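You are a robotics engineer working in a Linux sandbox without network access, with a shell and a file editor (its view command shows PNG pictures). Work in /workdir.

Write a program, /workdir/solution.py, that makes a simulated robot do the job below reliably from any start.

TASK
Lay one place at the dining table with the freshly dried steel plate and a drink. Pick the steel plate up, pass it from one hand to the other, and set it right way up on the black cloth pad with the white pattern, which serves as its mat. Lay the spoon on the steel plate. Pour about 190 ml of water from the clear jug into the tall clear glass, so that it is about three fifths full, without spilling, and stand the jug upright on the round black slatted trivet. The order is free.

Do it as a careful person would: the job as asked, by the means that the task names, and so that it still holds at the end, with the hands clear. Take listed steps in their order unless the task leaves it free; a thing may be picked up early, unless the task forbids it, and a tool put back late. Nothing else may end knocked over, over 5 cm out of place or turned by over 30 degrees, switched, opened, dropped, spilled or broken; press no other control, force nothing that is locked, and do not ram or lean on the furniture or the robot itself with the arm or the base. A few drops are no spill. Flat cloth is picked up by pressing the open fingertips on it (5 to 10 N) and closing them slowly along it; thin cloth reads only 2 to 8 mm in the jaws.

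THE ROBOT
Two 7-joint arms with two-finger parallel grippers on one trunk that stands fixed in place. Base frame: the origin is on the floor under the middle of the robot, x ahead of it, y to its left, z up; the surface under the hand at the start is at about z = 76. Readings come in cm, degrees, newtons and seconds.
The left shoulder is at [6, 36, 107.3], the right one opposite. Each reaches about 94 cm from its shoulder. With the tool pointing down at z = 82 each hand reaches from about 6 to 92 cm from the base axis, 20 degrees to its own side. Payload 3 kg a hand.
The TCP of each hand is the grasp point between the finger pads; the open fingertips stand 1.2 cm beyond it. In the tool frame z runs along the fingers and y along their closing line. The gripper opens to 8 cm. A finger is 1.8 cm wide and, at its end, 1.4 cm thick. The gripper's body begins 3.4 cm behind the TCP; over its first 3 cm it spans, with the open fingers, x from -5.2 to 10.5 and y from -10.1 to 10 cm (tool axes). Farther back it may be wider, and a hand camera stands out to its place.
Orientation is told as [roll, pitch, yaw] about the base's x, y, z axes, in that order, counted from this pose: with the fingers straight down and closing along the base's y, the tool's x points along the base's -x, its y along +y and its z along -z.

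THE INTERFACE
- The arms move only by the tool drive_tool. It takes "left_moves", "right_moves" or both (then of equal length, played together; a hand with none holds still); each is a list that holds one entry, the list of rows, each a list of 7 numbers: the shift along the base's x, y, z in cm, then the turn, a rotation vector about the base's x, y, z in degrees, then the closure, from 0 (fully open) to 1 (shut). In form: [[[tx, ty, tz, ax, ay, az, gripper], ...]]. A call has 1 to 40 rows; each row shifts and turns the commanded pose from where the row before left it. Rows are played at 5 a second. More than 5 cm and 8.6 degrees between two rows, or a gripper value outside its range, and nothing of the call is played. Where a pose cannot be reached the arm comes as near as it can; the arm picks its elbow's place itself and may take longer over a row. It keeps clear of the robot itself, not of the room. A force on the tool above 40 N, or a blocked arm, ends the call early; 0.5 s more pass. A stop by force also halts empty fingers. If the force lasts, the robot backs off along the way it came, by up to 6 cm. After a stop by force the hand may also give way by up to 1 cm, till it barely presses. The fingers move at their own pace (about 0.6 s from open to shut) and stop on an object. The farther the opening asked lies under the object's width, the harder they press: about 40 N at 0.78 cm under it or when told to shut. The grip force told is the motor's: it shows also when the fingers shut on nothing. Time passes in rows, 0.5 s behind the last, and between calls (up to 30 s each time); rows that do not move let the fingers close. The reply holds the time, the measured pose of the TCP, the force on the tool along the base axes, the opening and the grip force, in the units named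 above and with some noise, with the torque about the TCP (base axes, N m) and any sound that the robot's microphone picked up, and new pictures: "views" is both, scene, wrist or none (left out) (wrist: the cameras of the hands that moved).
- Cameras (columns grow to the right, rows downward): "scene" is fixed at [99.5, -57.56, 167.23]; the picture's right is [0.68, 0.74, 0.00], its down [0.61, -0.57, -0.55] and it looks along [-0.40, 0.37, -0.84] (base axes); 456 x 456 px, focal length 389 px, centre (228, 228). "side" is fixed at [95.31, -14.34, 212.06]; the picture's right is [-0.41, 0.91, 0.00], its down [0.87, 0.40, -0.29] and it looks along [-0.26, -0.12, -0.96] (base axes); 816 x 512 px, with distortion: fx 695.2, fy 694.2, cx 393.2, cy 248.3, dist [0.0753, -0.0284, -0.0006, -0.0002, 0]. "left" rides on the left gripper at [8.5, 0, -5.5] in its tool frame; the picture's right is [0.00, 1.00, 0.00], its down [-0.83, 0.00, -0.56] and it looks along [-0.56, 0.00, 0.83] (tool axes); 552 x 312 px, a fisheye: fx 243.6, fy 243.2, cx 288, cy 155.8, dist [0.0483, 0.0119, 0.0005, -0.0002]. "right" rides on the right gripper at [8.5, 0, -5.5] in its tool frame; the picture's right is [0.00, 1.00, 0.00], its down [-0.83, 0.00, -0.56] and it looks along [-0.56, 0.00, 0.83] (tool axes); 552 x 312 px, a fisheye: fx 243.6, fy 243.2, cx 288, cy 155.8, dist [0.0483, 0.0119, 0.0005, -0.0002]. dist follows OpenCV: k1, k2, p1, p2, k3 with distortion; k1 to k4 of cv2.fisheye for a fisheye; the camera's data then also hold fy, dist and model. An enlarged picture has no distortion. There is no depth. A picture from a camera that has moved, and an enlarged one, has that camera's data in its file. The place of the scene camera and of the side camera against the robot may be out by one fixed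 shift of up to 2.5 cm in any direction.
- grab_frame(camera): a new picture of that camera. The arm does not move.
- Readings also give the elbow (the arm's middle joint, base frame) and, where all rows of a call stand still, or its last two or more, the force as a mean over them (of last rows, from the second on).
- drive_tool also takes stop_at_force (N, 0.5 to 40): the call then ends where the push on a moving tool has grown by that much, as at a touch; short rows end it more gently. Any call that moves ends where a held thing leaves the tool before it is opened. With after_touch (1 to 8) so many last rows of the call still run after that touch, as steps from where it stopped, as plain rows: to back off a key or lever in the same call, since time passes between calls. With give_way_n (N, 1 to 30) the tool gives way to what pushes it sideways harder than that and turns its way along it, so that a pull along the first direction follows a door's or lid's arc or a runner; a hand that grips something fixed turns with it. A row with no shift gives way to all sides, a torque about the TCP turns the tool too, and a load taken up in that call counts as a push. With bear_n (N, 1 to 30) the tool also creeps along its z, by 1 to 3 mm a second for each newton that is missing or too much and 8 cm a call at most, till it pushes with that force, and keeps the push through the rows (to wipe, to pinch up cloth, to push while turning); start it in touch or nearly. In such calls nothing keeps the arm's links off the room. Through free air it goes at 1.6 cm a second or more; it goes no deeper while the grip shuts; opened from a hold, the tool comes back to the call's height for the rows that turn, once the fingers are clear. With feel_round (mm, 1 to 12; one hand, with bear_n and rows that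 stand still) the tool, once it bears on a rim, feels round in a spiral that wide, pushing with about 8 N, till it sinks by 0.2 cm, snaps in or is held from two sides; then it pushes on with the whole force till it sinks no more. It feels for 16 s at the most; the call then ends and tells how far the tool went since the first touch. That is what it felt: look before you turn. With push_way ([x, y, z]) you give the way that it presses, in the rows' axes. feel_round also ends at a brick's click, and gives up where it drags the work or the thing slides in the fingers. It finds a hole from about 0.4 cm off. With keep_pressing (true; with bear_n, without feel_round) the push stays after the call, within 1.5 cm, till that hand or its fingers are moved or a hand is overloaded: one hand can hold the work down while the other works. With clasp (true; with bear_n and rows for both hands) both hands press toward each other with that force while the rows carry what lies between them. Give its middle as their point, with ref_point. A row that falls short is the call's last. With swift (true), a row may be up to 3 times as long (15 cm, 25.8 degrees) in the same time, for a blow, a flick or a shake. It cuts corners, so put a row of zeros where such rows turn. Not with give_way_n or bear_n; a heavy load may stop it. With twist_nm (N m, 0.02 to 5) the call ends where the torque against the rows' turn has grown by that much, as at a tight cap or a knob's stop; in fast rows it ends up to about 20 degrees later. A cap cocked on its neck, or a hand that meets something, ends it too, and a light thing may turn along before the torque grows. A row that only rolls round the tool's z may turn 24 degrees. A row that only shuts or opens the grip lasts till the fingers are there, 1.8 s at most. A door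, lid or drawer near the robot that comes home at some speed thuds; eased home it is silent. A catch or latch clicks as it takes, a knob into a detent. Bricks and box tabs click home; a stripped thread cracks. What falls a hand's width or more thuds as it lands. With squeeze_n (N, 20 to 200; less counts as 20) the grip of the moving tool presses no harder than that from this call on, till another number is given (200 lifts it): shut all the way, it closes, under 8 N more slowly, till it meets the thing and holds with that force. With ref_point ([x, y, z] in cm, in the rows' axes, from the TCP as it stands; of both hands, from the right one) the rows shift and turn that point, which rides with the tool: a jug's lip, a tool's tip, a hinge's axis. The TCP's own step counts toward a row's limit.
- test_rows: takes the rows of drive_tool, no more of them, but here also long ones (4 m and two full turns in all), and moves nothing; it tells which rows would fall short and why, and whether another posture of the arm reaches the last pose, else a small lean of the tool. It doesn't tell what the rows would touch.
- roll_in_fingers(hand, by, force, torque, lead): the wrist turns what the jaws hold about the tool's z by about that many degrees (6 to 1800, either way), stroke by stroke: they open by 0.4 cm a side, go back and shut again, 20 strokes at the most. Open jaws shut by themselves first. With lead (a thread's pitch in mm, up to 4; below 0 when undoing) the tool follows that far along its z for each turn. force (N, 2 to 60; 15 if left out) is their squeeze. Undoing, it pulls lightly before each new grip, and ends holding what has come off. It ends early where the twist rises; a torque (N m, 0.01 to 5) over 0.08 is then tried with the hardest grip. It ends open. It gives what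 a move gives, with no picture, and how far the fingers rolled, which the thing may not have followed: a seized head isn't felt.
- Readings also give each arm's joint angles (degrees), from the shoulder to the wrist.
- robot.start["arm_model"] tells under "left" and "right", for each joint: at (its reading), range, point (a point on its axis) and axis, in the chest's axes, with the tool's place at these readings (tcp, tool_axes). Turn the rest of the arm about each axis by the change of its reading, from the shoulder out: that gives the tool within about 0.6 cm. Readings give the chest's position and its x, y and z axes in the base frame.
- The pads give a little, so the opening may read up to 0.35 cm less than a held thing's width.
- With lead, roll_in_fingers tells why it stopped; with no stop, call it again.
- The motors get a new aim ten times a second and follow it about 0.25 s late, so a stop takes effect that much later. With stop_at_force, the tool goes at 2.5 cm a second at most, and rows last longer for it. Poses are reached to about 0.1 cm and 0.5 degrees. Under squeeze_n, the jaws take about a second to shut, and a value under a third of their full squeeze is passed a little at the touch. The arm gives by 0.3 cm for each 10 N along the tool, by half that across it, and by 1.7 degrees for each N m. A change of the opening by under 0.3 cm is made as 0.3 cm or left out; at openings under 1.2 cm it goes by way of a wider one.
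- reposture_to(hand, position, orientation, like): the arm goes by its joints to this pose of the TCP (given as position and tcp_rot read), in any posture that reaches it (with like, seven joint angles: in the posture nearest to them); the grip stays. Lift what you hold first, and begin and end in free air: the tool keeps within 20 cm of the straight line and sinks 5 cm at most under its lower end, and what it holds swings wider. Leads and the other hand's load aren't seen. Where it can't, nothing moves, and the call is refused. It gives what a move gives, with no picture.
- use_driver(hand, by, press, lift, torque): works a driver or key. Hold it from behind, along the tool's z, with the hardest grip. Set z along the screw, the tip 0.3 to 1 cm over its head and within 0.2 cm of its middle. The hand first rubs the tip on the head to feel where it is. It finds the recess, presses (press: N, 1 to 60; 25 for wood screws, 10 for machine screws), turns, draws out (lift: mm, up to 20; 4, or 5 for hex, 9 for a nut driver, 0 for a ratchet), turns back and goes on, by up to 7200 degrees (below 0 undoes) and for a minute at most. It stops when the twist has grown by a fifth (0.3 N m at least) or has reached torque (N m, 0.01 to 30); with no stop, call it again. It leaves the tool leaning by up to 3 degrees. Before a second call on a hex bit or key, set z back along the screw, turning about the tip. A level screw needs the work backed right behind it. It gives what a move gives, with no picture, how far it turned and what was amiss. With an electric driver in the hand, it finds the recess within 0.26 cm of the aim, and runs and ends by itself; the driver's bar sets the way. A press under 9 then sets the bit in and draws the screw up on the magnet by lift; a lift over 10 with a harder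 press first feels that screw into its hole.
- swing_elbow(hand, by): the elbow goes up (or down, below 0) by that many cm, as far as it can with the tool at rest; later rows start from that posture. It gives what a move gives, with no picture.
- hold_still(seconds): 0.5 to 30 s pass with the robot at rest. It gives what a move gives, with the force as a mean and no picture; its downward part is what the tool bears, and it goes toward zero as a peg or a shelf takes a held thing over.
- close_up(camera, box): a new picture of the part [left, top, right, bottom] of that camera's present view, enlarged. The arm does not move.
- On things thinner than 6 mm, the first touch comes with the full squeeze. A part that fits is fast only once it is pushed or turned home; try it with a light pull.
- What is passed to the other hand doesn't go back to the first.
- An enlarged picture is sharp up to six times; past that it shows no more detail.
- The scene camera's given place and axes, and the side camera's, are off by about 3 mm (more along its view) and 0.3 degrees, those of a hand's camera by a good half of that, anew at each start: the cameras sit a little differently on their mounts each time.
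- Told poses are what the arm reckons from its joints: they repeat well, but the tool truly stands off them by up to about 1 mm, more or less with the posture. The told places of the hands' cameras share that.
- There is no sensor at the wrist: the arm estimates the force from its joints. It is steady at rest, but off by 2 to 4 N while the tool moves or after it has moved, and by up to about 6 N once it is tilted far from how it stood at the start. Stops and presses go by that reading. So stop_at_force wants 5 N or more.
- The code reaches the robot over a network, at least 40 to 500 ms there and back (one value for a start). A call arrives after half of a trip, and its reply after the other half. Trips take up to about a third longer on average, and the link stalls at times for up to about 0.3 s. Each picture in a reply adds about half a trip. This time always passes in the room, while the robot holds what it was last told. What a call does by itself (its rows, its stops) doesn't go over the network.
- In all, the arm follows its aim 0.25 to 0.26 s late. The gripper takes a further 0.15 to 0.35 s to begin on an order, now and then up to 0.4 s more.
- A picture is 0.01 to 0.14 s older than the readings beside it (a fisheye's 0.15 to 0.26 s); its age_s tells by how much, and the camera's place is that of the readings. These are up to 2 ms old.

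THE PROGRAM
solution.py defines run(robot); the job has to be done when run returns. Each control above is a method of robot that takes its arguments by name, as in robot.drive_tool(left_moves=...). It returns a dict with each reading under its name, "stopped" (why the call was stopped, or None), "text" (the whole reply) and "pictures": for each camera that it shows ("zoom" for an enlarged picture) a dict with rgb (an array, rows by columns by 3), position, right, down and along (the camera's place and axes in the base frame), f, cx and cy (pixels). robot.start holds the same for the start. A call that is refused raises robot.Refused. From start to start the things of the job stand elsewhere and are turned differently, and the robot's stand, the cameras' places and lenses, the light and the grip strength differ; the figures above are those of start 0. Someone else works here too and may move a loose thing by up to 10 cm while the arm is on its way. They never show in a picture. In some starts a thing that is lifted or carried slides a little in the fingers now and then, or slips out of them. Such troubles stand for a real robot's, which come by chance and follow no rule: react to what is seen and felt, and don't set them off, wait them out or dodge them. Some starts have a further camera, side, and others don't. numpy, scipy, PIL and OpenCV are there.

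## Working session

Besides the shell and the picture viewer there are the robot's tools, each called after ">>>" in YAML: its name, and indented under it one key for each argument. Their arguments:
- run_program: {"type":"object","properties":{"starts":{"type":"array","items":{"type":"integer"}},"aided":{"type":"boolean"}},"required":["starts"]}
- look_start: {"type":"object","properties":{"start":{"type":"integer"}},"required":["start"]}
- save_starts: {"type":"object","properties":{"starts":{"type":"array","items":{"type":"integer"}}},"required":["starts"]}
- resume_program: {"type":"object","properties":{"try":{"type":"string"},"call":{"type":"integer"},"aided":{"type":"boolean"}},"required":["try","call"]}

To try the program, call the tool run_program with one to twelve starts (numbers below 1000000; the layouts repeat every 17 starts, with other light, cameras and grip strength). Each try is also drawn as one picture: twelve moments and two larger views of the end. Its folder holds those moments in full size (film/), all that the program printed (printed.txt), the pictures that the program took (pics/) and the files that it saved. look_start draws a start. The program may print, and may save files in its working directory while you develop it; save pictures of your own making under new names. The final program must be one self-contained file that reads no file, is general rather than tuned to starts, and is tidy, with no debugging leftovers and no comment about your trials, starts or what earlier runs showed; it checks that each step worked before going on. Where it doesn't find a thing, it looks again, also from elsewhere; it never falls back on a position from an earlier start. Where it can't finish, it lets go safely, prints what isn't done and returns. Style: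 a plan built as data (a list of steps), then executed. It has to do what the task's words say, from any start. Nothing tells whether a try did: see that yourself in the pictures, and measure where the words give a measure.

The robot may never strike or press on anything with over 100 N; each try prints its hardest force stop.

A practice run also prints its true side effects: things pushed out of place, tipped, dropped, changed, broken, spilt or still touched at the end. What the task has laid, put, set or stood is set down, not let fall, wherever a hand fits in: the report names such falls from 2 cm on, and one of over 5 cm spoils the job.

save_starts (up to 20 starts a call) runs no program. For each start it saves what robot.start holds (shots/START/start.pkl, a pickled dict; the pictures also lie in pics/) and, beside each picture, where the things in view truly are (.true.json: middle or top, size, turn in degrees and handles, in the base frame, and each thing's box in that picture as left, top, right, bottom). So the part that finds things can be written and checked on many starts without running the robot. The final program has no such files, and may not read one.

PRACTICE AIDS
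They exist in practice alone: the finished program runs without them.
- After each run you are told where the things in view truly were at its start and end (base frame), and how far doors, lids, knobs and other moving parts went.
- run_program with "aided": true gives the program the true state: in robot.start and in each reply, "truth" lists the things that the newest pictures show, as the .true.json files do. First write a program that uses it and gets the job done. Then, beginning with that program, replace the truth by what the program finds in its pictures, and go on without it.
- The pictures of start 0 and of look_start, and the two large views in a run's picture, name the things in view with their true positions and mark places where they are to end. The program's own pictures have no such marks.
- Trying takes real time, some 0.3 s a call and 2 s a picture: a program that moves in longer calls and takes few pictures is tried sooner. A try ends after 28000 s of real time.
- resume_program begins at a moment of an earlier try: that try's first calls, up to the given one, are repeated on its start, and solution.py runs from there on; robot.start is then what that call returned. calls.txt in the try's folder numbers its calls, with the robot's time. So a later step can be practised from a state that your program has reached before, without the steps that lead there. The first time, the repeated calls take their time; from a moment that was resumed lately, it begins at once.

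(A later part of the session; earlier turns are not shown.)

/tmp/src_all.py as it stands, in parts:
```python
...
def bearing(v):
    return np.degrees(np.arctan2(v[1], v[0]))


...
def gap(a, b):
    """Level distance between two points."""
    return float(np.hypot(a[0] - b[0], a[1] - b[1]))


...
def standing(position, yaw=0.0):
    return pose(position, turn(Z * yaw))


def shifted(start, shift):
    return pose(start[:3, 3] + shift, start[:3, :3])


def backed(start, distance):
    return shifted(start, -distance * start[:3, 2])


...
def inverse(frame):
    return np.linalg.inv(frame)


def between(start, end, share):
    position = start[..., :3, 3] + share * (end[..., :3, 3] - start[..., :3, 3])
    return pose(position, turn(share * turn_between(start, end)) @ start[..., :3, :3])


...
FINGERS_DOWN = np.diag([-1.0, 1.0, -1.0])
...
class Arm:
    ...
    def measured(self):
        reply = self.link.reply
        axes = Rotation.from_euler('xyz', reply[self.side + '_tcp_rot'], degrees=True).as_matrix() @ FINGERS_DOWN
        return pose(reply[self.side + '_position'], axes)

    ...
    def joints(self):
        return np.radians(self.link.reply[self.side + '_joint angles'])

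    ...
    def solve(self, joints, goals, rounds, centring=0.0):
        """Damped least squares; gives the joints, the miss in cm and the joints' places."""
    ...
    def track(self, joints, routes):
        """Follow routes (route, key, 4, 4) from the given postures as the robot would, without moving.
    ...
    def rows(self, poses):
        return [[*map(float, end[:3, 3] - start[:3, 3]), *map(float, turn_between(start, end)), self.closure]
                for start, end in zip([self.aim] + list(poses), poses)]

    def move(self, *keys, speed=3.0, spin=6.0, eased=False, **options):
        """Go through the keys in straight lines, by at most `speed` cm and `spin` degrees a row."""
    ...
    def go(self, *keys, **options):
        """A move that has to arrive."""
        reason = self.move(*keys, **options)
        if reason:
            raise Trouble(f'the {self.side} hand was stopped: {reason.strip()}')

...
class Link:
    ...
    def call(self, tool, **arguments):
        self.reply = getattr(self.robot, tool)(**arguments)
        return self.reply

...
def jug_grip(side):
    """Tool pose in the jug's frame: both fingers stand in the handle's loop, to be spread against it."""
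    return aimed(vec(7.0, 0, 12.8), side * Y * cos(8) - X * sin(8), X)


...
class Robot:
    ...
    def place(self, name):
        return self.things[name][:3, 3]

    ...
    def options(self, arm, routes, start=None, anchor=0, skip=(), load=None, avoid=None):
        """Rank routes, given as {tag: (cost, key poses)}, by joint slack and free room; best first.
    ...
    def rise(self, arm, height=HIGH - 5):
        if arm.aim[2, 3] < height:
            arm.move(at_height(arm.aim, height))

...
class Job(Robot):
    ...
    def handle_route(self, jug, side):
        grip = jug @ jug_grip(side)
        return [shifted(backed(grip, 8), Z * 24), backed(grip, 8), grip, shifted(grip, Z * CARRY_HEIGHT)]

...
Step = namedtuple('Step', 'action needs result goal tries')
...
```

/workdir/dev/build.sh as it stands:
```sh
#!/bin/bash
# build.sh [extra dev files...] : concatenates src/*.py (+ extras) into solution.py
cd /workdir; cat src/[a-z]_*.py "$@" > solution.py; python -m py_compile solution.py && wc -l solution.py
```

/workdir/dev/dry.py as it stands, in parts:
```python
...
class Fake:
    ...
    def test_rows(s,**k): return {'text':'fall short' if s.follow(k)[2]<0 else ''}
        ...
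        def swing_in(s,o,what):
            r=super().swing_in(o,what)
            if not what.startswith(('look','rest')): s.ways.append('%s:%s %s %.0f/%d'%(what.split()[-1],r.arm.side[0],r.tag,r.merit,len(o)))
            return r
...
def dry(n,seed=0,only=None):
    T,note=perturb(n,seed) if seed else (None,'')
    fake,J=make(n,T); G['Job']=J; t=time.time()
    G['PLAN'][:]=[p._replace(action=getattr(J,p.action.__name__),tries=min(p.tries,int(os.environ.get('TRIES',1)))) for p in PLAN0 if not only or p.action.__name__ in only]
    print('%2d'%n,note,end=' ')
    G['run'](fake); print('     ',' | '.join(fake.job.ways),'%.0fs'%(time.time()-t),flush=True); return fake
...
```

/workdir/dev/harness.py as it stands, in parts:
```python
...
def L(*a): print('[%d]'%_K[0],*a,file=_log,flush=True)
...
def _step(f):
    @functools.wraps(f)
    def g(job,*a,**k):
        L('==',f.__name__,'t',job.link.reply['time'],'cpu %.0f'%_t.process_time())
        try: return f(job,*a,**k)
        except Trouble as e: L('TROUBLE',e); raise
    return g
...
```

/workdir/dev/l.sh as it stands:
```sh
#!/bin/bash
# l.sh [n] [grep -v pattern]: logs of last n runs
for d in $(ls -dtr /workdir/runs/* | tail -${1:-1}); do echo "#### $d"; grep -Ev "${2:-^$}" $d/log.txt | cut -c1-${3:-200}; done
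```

View /tmp/v/a.png

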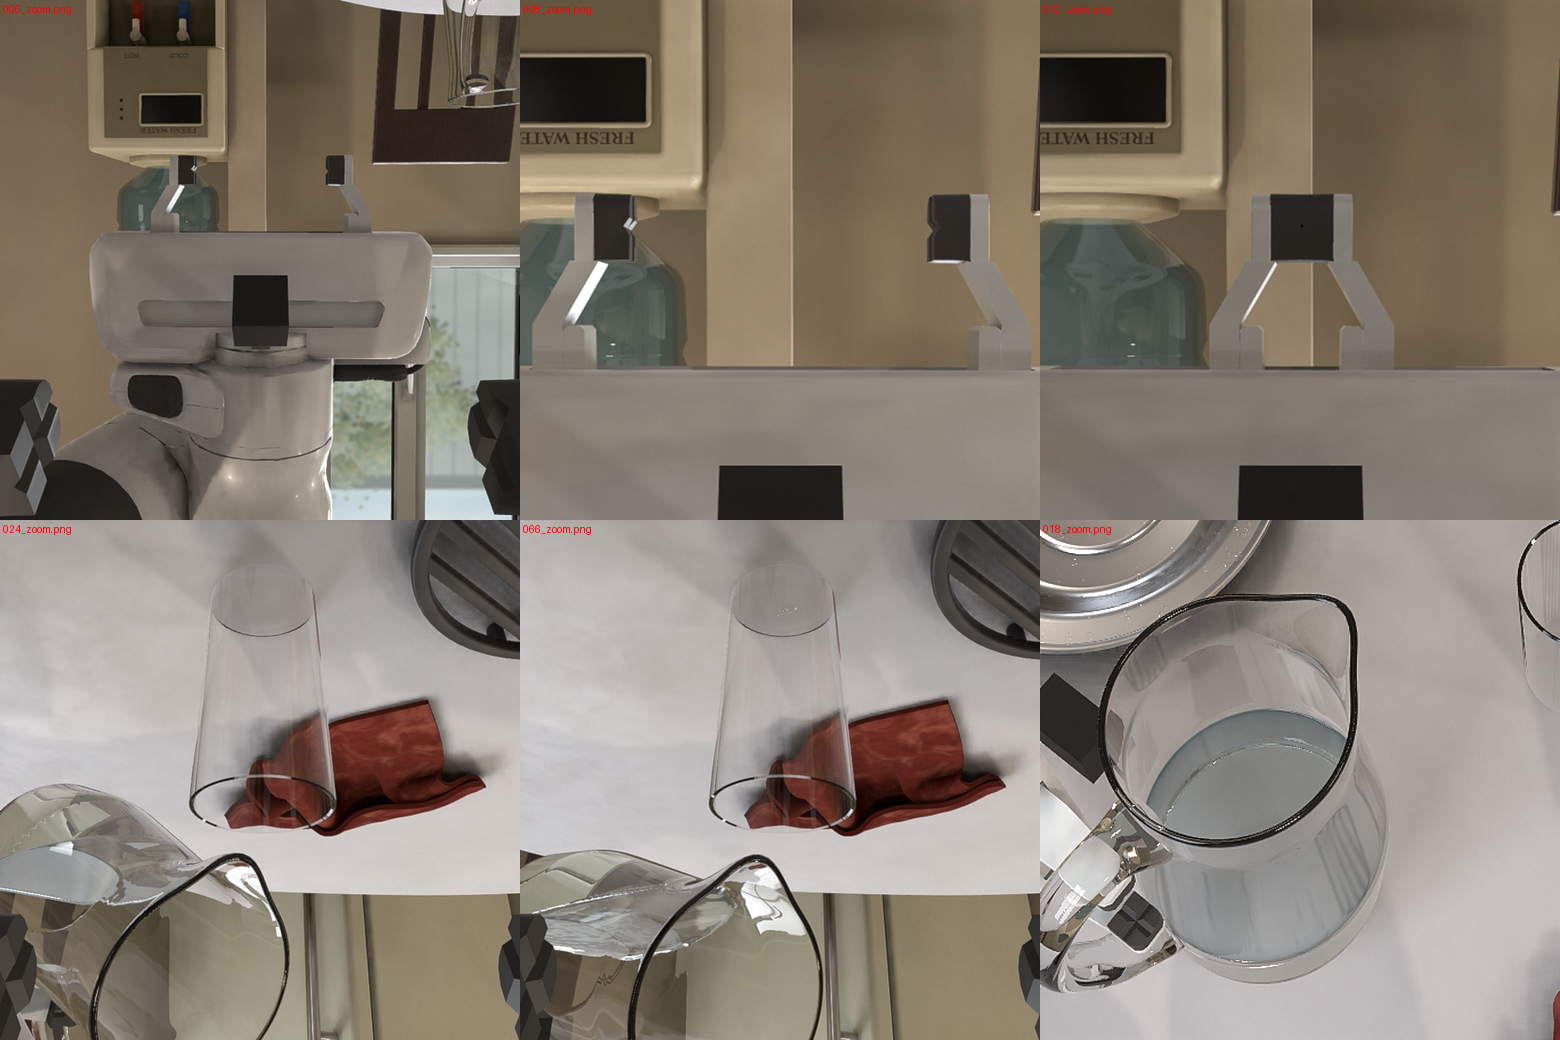

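```bash
cd /workdir
cat > dev/x_jug.py <<'EOF'

def x_jug(job):
    arm,w=job.arms['right'],job.arms['left']
    jug=job.things['jug']
    option=job.swing_in(job.options(arm,{1:(0,job.handle_route(jug,1))},anchor=2,skip=['jug']),'handle')
    _,before,grip,lifted=option.route
    def st(t):
        rep=arm.link.robot.grab_frame(camera='scene'); o=_T['water jug']; L(t,'t',arm.link.reply['time'],np.degrees(arm.joints).round(),'w',arm.width,arm.force,'jug',(inverse(arm.measured)@np.r_[o['centre'],1])[:3],'tilt',o['tilt'],'yaw',o['yaw'],round(bearing(arm.measured[:3,0])))
    arm.grip(.75); arm.go(before,speed=2,eased=True); job.busy['right']='jug'; arm.go(grip,speed=1,stop_at_force=10); st('in'); arm.grip(0); st('spread')
    arm.go(shifted(grip,Z*3),speed=.5); st('up3'); arm.go(lifted,speed=1.5,eased=True); st('lifted')
    g=jug_grip(1)
    for az in (195,210,225,240,255,270,285,300,315):
        T=standing(job.place('trivet')+Z*(1.8+14),az)@g
        L(az,arm.link.robot.test_rows(right_moves=[arm.rows([T,shifted(T,-Z*14)])])['text'][:300].replace('\n','|'), arm.track(arm.joints[None],np.array([[arm.aim,T,shifted(T,-Z*14)]]))[3])
    q0=arm.joints.copy()
    for az in (270,255,240):
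        T=standing(job.place('trivet')+Z*(1.8+14),az)@g
        L('mine',np.degrees(arm.track(arm.joints[None],np.array([[arm.aim,T]]))[0][0,-1]).round())
        L(arm.move(T,speed=1.5,spin=3,eased=True)); st('rows %d'%az)
    T=standing(job.place('trivet')+Z*(1.8+14),270)@g
    arm.move(T,speed=1.5,spin=3,eased=True); st('back')
    for share in (.15,.4,1.):
        G=between(arm.aim,lifted,share); q=arm.solve((arm.joints+(q0-arm.joints)*share)[None],G,10)[0][0]; t=arm.link.call('hold_still',seconds=.5)['time']; L('dq',np.degrees(q-arm.joints).round(),'d %.0f'%gap(G[:3,3],arm.aim[:3,3]),'t',t)
        arm.link.call('reposture_to',hand='right',position=G[:3,3].tolist(),orientation=Rotation.from_matrix(G[:3,:3]@FINGERS_DOWN).as_euler('xyz',degrees=True).tolist(),like=np.degrees(q).tolist()); arm.aim=arm.measured; st('repost'); L('off',np.degrees(arm.joints-q).round())
    arm.go(lifted,shifted(grip,Z*2),speed=1.5,eased=True); L(arm.move(shifted(grip,-Z),speed=.25,stop_at_force=10)); st('down'); L(arm.measured[2,3]-grip[2,3]); arm.grip(.75); st('loose'); arm.go(backed(arm.aim,4),speed=1); job.rise(arm); st('out')
PLAN=[PLAN[0],Step(_step(x_jug),[],'x','x',1)]
EOF
dev/build.sh dev/harness.py dev/x_jug.py
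```

```text
1407 solution.py
```

>>> run_program:
  starts: [0]
  aided: true

```text
start 0: the program ran to its end; ended at 109 s after 83 calls; force stops 0; side effects: none; picture: runs/021_start0/film.png
truly, at the start (base frame, cm): steel plate middle [53.5, -45.0, 77.4], turned -175.0 degrees; pot holder middle [48.5, -17.9, 76.9]; spoon middle [70.0, -2.0, 76.8], turned -90.0 degrees; water jug middle [78.0, -52.4, 86.5], turned -90.0 degrees; tall glass middle [80.4, -32.2, 82.3], turned -107.0 degrees; trivet middle [88.6, -17.2, 76.9], turned -178.0 degrees
truly, at the end (base frame, cm): steel plate middle [53.5, -45.0, 77.4], turned -175.0 degrees; pot holder middle [48.5, -17.9, 76.9]; spoon middle [70.0, -2.0, 76.8], turned -90.0 degrees; water jug middle [78.1, -53.1, 86.5], turned -88.0 degrees; tall glass middle [80.4, -32.2, 82.3], turned -107.0 degrees; trivet middle [88.6, -17.2, 76.9], turned -178.0 degrees; red cloth middle [100.8, -45.1, 77.3], its own corners [[95.7, -32.0, 76.3], [93.1, -46.9, 76.6], [95.1, -54.2, 78.3], [106.6, -34.9, 78.1]], 51% lying open
The place is laid, with 0 ml in the glass.
```

```bash
cd /workdir && dev/l.sh 1 "measure|short" 330 | tail -48
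```

```text
#### /workdir/runs/021_start0
[0] == find_things t 0.0 cpu 0
[1]   grip right 0 w 8.01 F 0.0 [ 0.3 -0.1  0.2] z 119.7
[2]   grip left 0 w 8.01 F 0.1 [ 0. -0. -0.] z 120.0
[36] == x_jug t 45.8 cpu 9
[39]  way handle right 1 merit 5.8 of 1 [-96.  30.  80. 118. 130.  29. 104.]
[40]   grip right 0.75 w 2.03 F 0.1 [0.3 2.6 0.4] z 112.8
[43] in t 63.6 [-66.  61.  51. 100. 128.  39.  83.] w 2.03 [-3.4  2.5  1.6] jug [-4.8  2.2  1. ] tilt 0 yaw -90.0 -83
[44]   grip right 0 w 6.29 F 0.1 [-1.2  4.  -1.2] z 88.7
[45] spread t 70.1 [-66.  61.  51. 100. 128.  38.  84.] w 6.29 [-1.2  4.  -1.2] jug [-4.6  2.2  0.9] tilt 0 yaw -88.0 -83
[47] up3 t 72.1 [-68.  58.  54. 101. 129.  36.  83.] w 6.66 [  1.    1.8 -11.1] jug [-4.4  2.1  0.9] tilt 4 yaw -88.0 -83
[49] lifted t 76.3 [-73.  45.  62. 103. 132.  29.  90.] w 6.66 [ -1.1   2.5 -10.3] jug [-4.4  2.2  1. ] tilt 4 yaw -88.0 -83
[56] 285 every row is in reach [20.8]
[58] mine [-31.  51.  50.  85. 177.  32.  55.]
[59] !! MOVED jug [78.1, -52.9, 101.8] -> [85.4, -30.9, 102.1] -87.0 3
[59] out of reach
[60] rows 270 t 83.4 [-40.  41.  46.  96. 164.  33.  74.] w 6.66 [ -1.2   2.4 -11.7] jug [-4.4  2.2  0.9] tilt 3 yaw -87.0 -82
[60] mine [-23.  42.  41.  93. 201.  47.  48.]
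[61] out of reach
[62] rows 255 t 84.7 [-40.  41.  46.  96. 164.  33.  73.] w 6.66 [ -0.6   1.8 -11.6] jug [-4.4  2.2  0.9] tilt 3 yaw -87.0 -82
[62] mine [-19.  42.  42.  97. 217.  64.  40.]
[63] out of reach
[64] rows 240 t 86.1 [-41.  42.  48.  95. 164.  33.  72.] w 6.66 [  0.1   0.6 -10.5] jug [-4.4  2.2  0.9] tilt 4 yaw -87.0 -81
[66] back t 87.8 [-42.  45.  51.  94. 164.  32.  69.] w 6.66 [ -0.6   0.7 -10.3] jug [-4.4  2.2  0.9] tilt 3 yaw -86.0 -81
[67] dq [-5. -1.  2.  3. -4. -0.  3.] d 4 t 89.1
[68] !! MOVED jug [85.7, -29.7, 102.0] -> [84.5, -33.1, 101.7] -86.0 4
[69] repost t 90.1 [-46.  43.  52.  97. 160.  32.  72.] w 6.66 [ -1.6   2.6 -10.5] jug [-4.1  2.3  0.8] tilt 4 yaw -86.0 -81
[69] off [ 1. -1. -1.  0.  0.  0. -0.]
[70] dq [-12.  -0.   5.   4. -10.  -1.   7.] d 8 t 91.4
[71] !! MOVED jug [84.6, -33.3, 101.7] -> [81.9, -41.1, 101.6] -87.0 5
[72] repost t 92.5 [-57.  42.  55. 101. 150.  32.  79.] w 6.66 [ -0.7   3.3 -10.4] jug [-4.3  2.3  0.9] tilt 5 yaw -87.0 -82
[72] off [ 1. -1. -1.  0. -0.  0.  0.]
[73] dq [-16.   4.   7.   2. -17.  -3.  12.] d 13 t 93.9
[74] !! MOVED jug [82.0, -41.1, 101.5] -> [78.1, -52.9, 101.7] -88.0 4
[75] repost t 95.1 [-72.  45.  61. 103. 132.  30.  91.] w 6.66 [ -2.9   2.7 -10.2] jug [-4.3  2.1  0.9] tilt 4 yaw -88.0 -83
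[75] off [ 1. -1. -1.  0. -0.  1. -0.]
[77] None
[78] down t 102.8 [-66.  60.  50.  99. 127.  39.  87.] w 6.66 [-1.1 -2.9  6.9] jug [-4.4  2.3  0.9] tilt 0 yaw -88.0 -82
[78] -0.1700000000000017
[79]   grip right 0.75 w 1.98 F 0.2 [-1.9  1.1  2.7] z 88.1
[80] loose t 105.3 [-66.  61.  50. 100. 128.  40.  85.] w 1.98 [-1.9  1.1  2.7] jug [-4.2  1.7  0.9] tilt 0 yaw -88.0 -83
[83] out t 109.0 [-82.  37.  68. 111. 132.  30.  98.] w 1.98 [-1.1  1.7  0.8] jug [-3.8 21.9  4.9] tilt 0 yaw -88.0 -83
```

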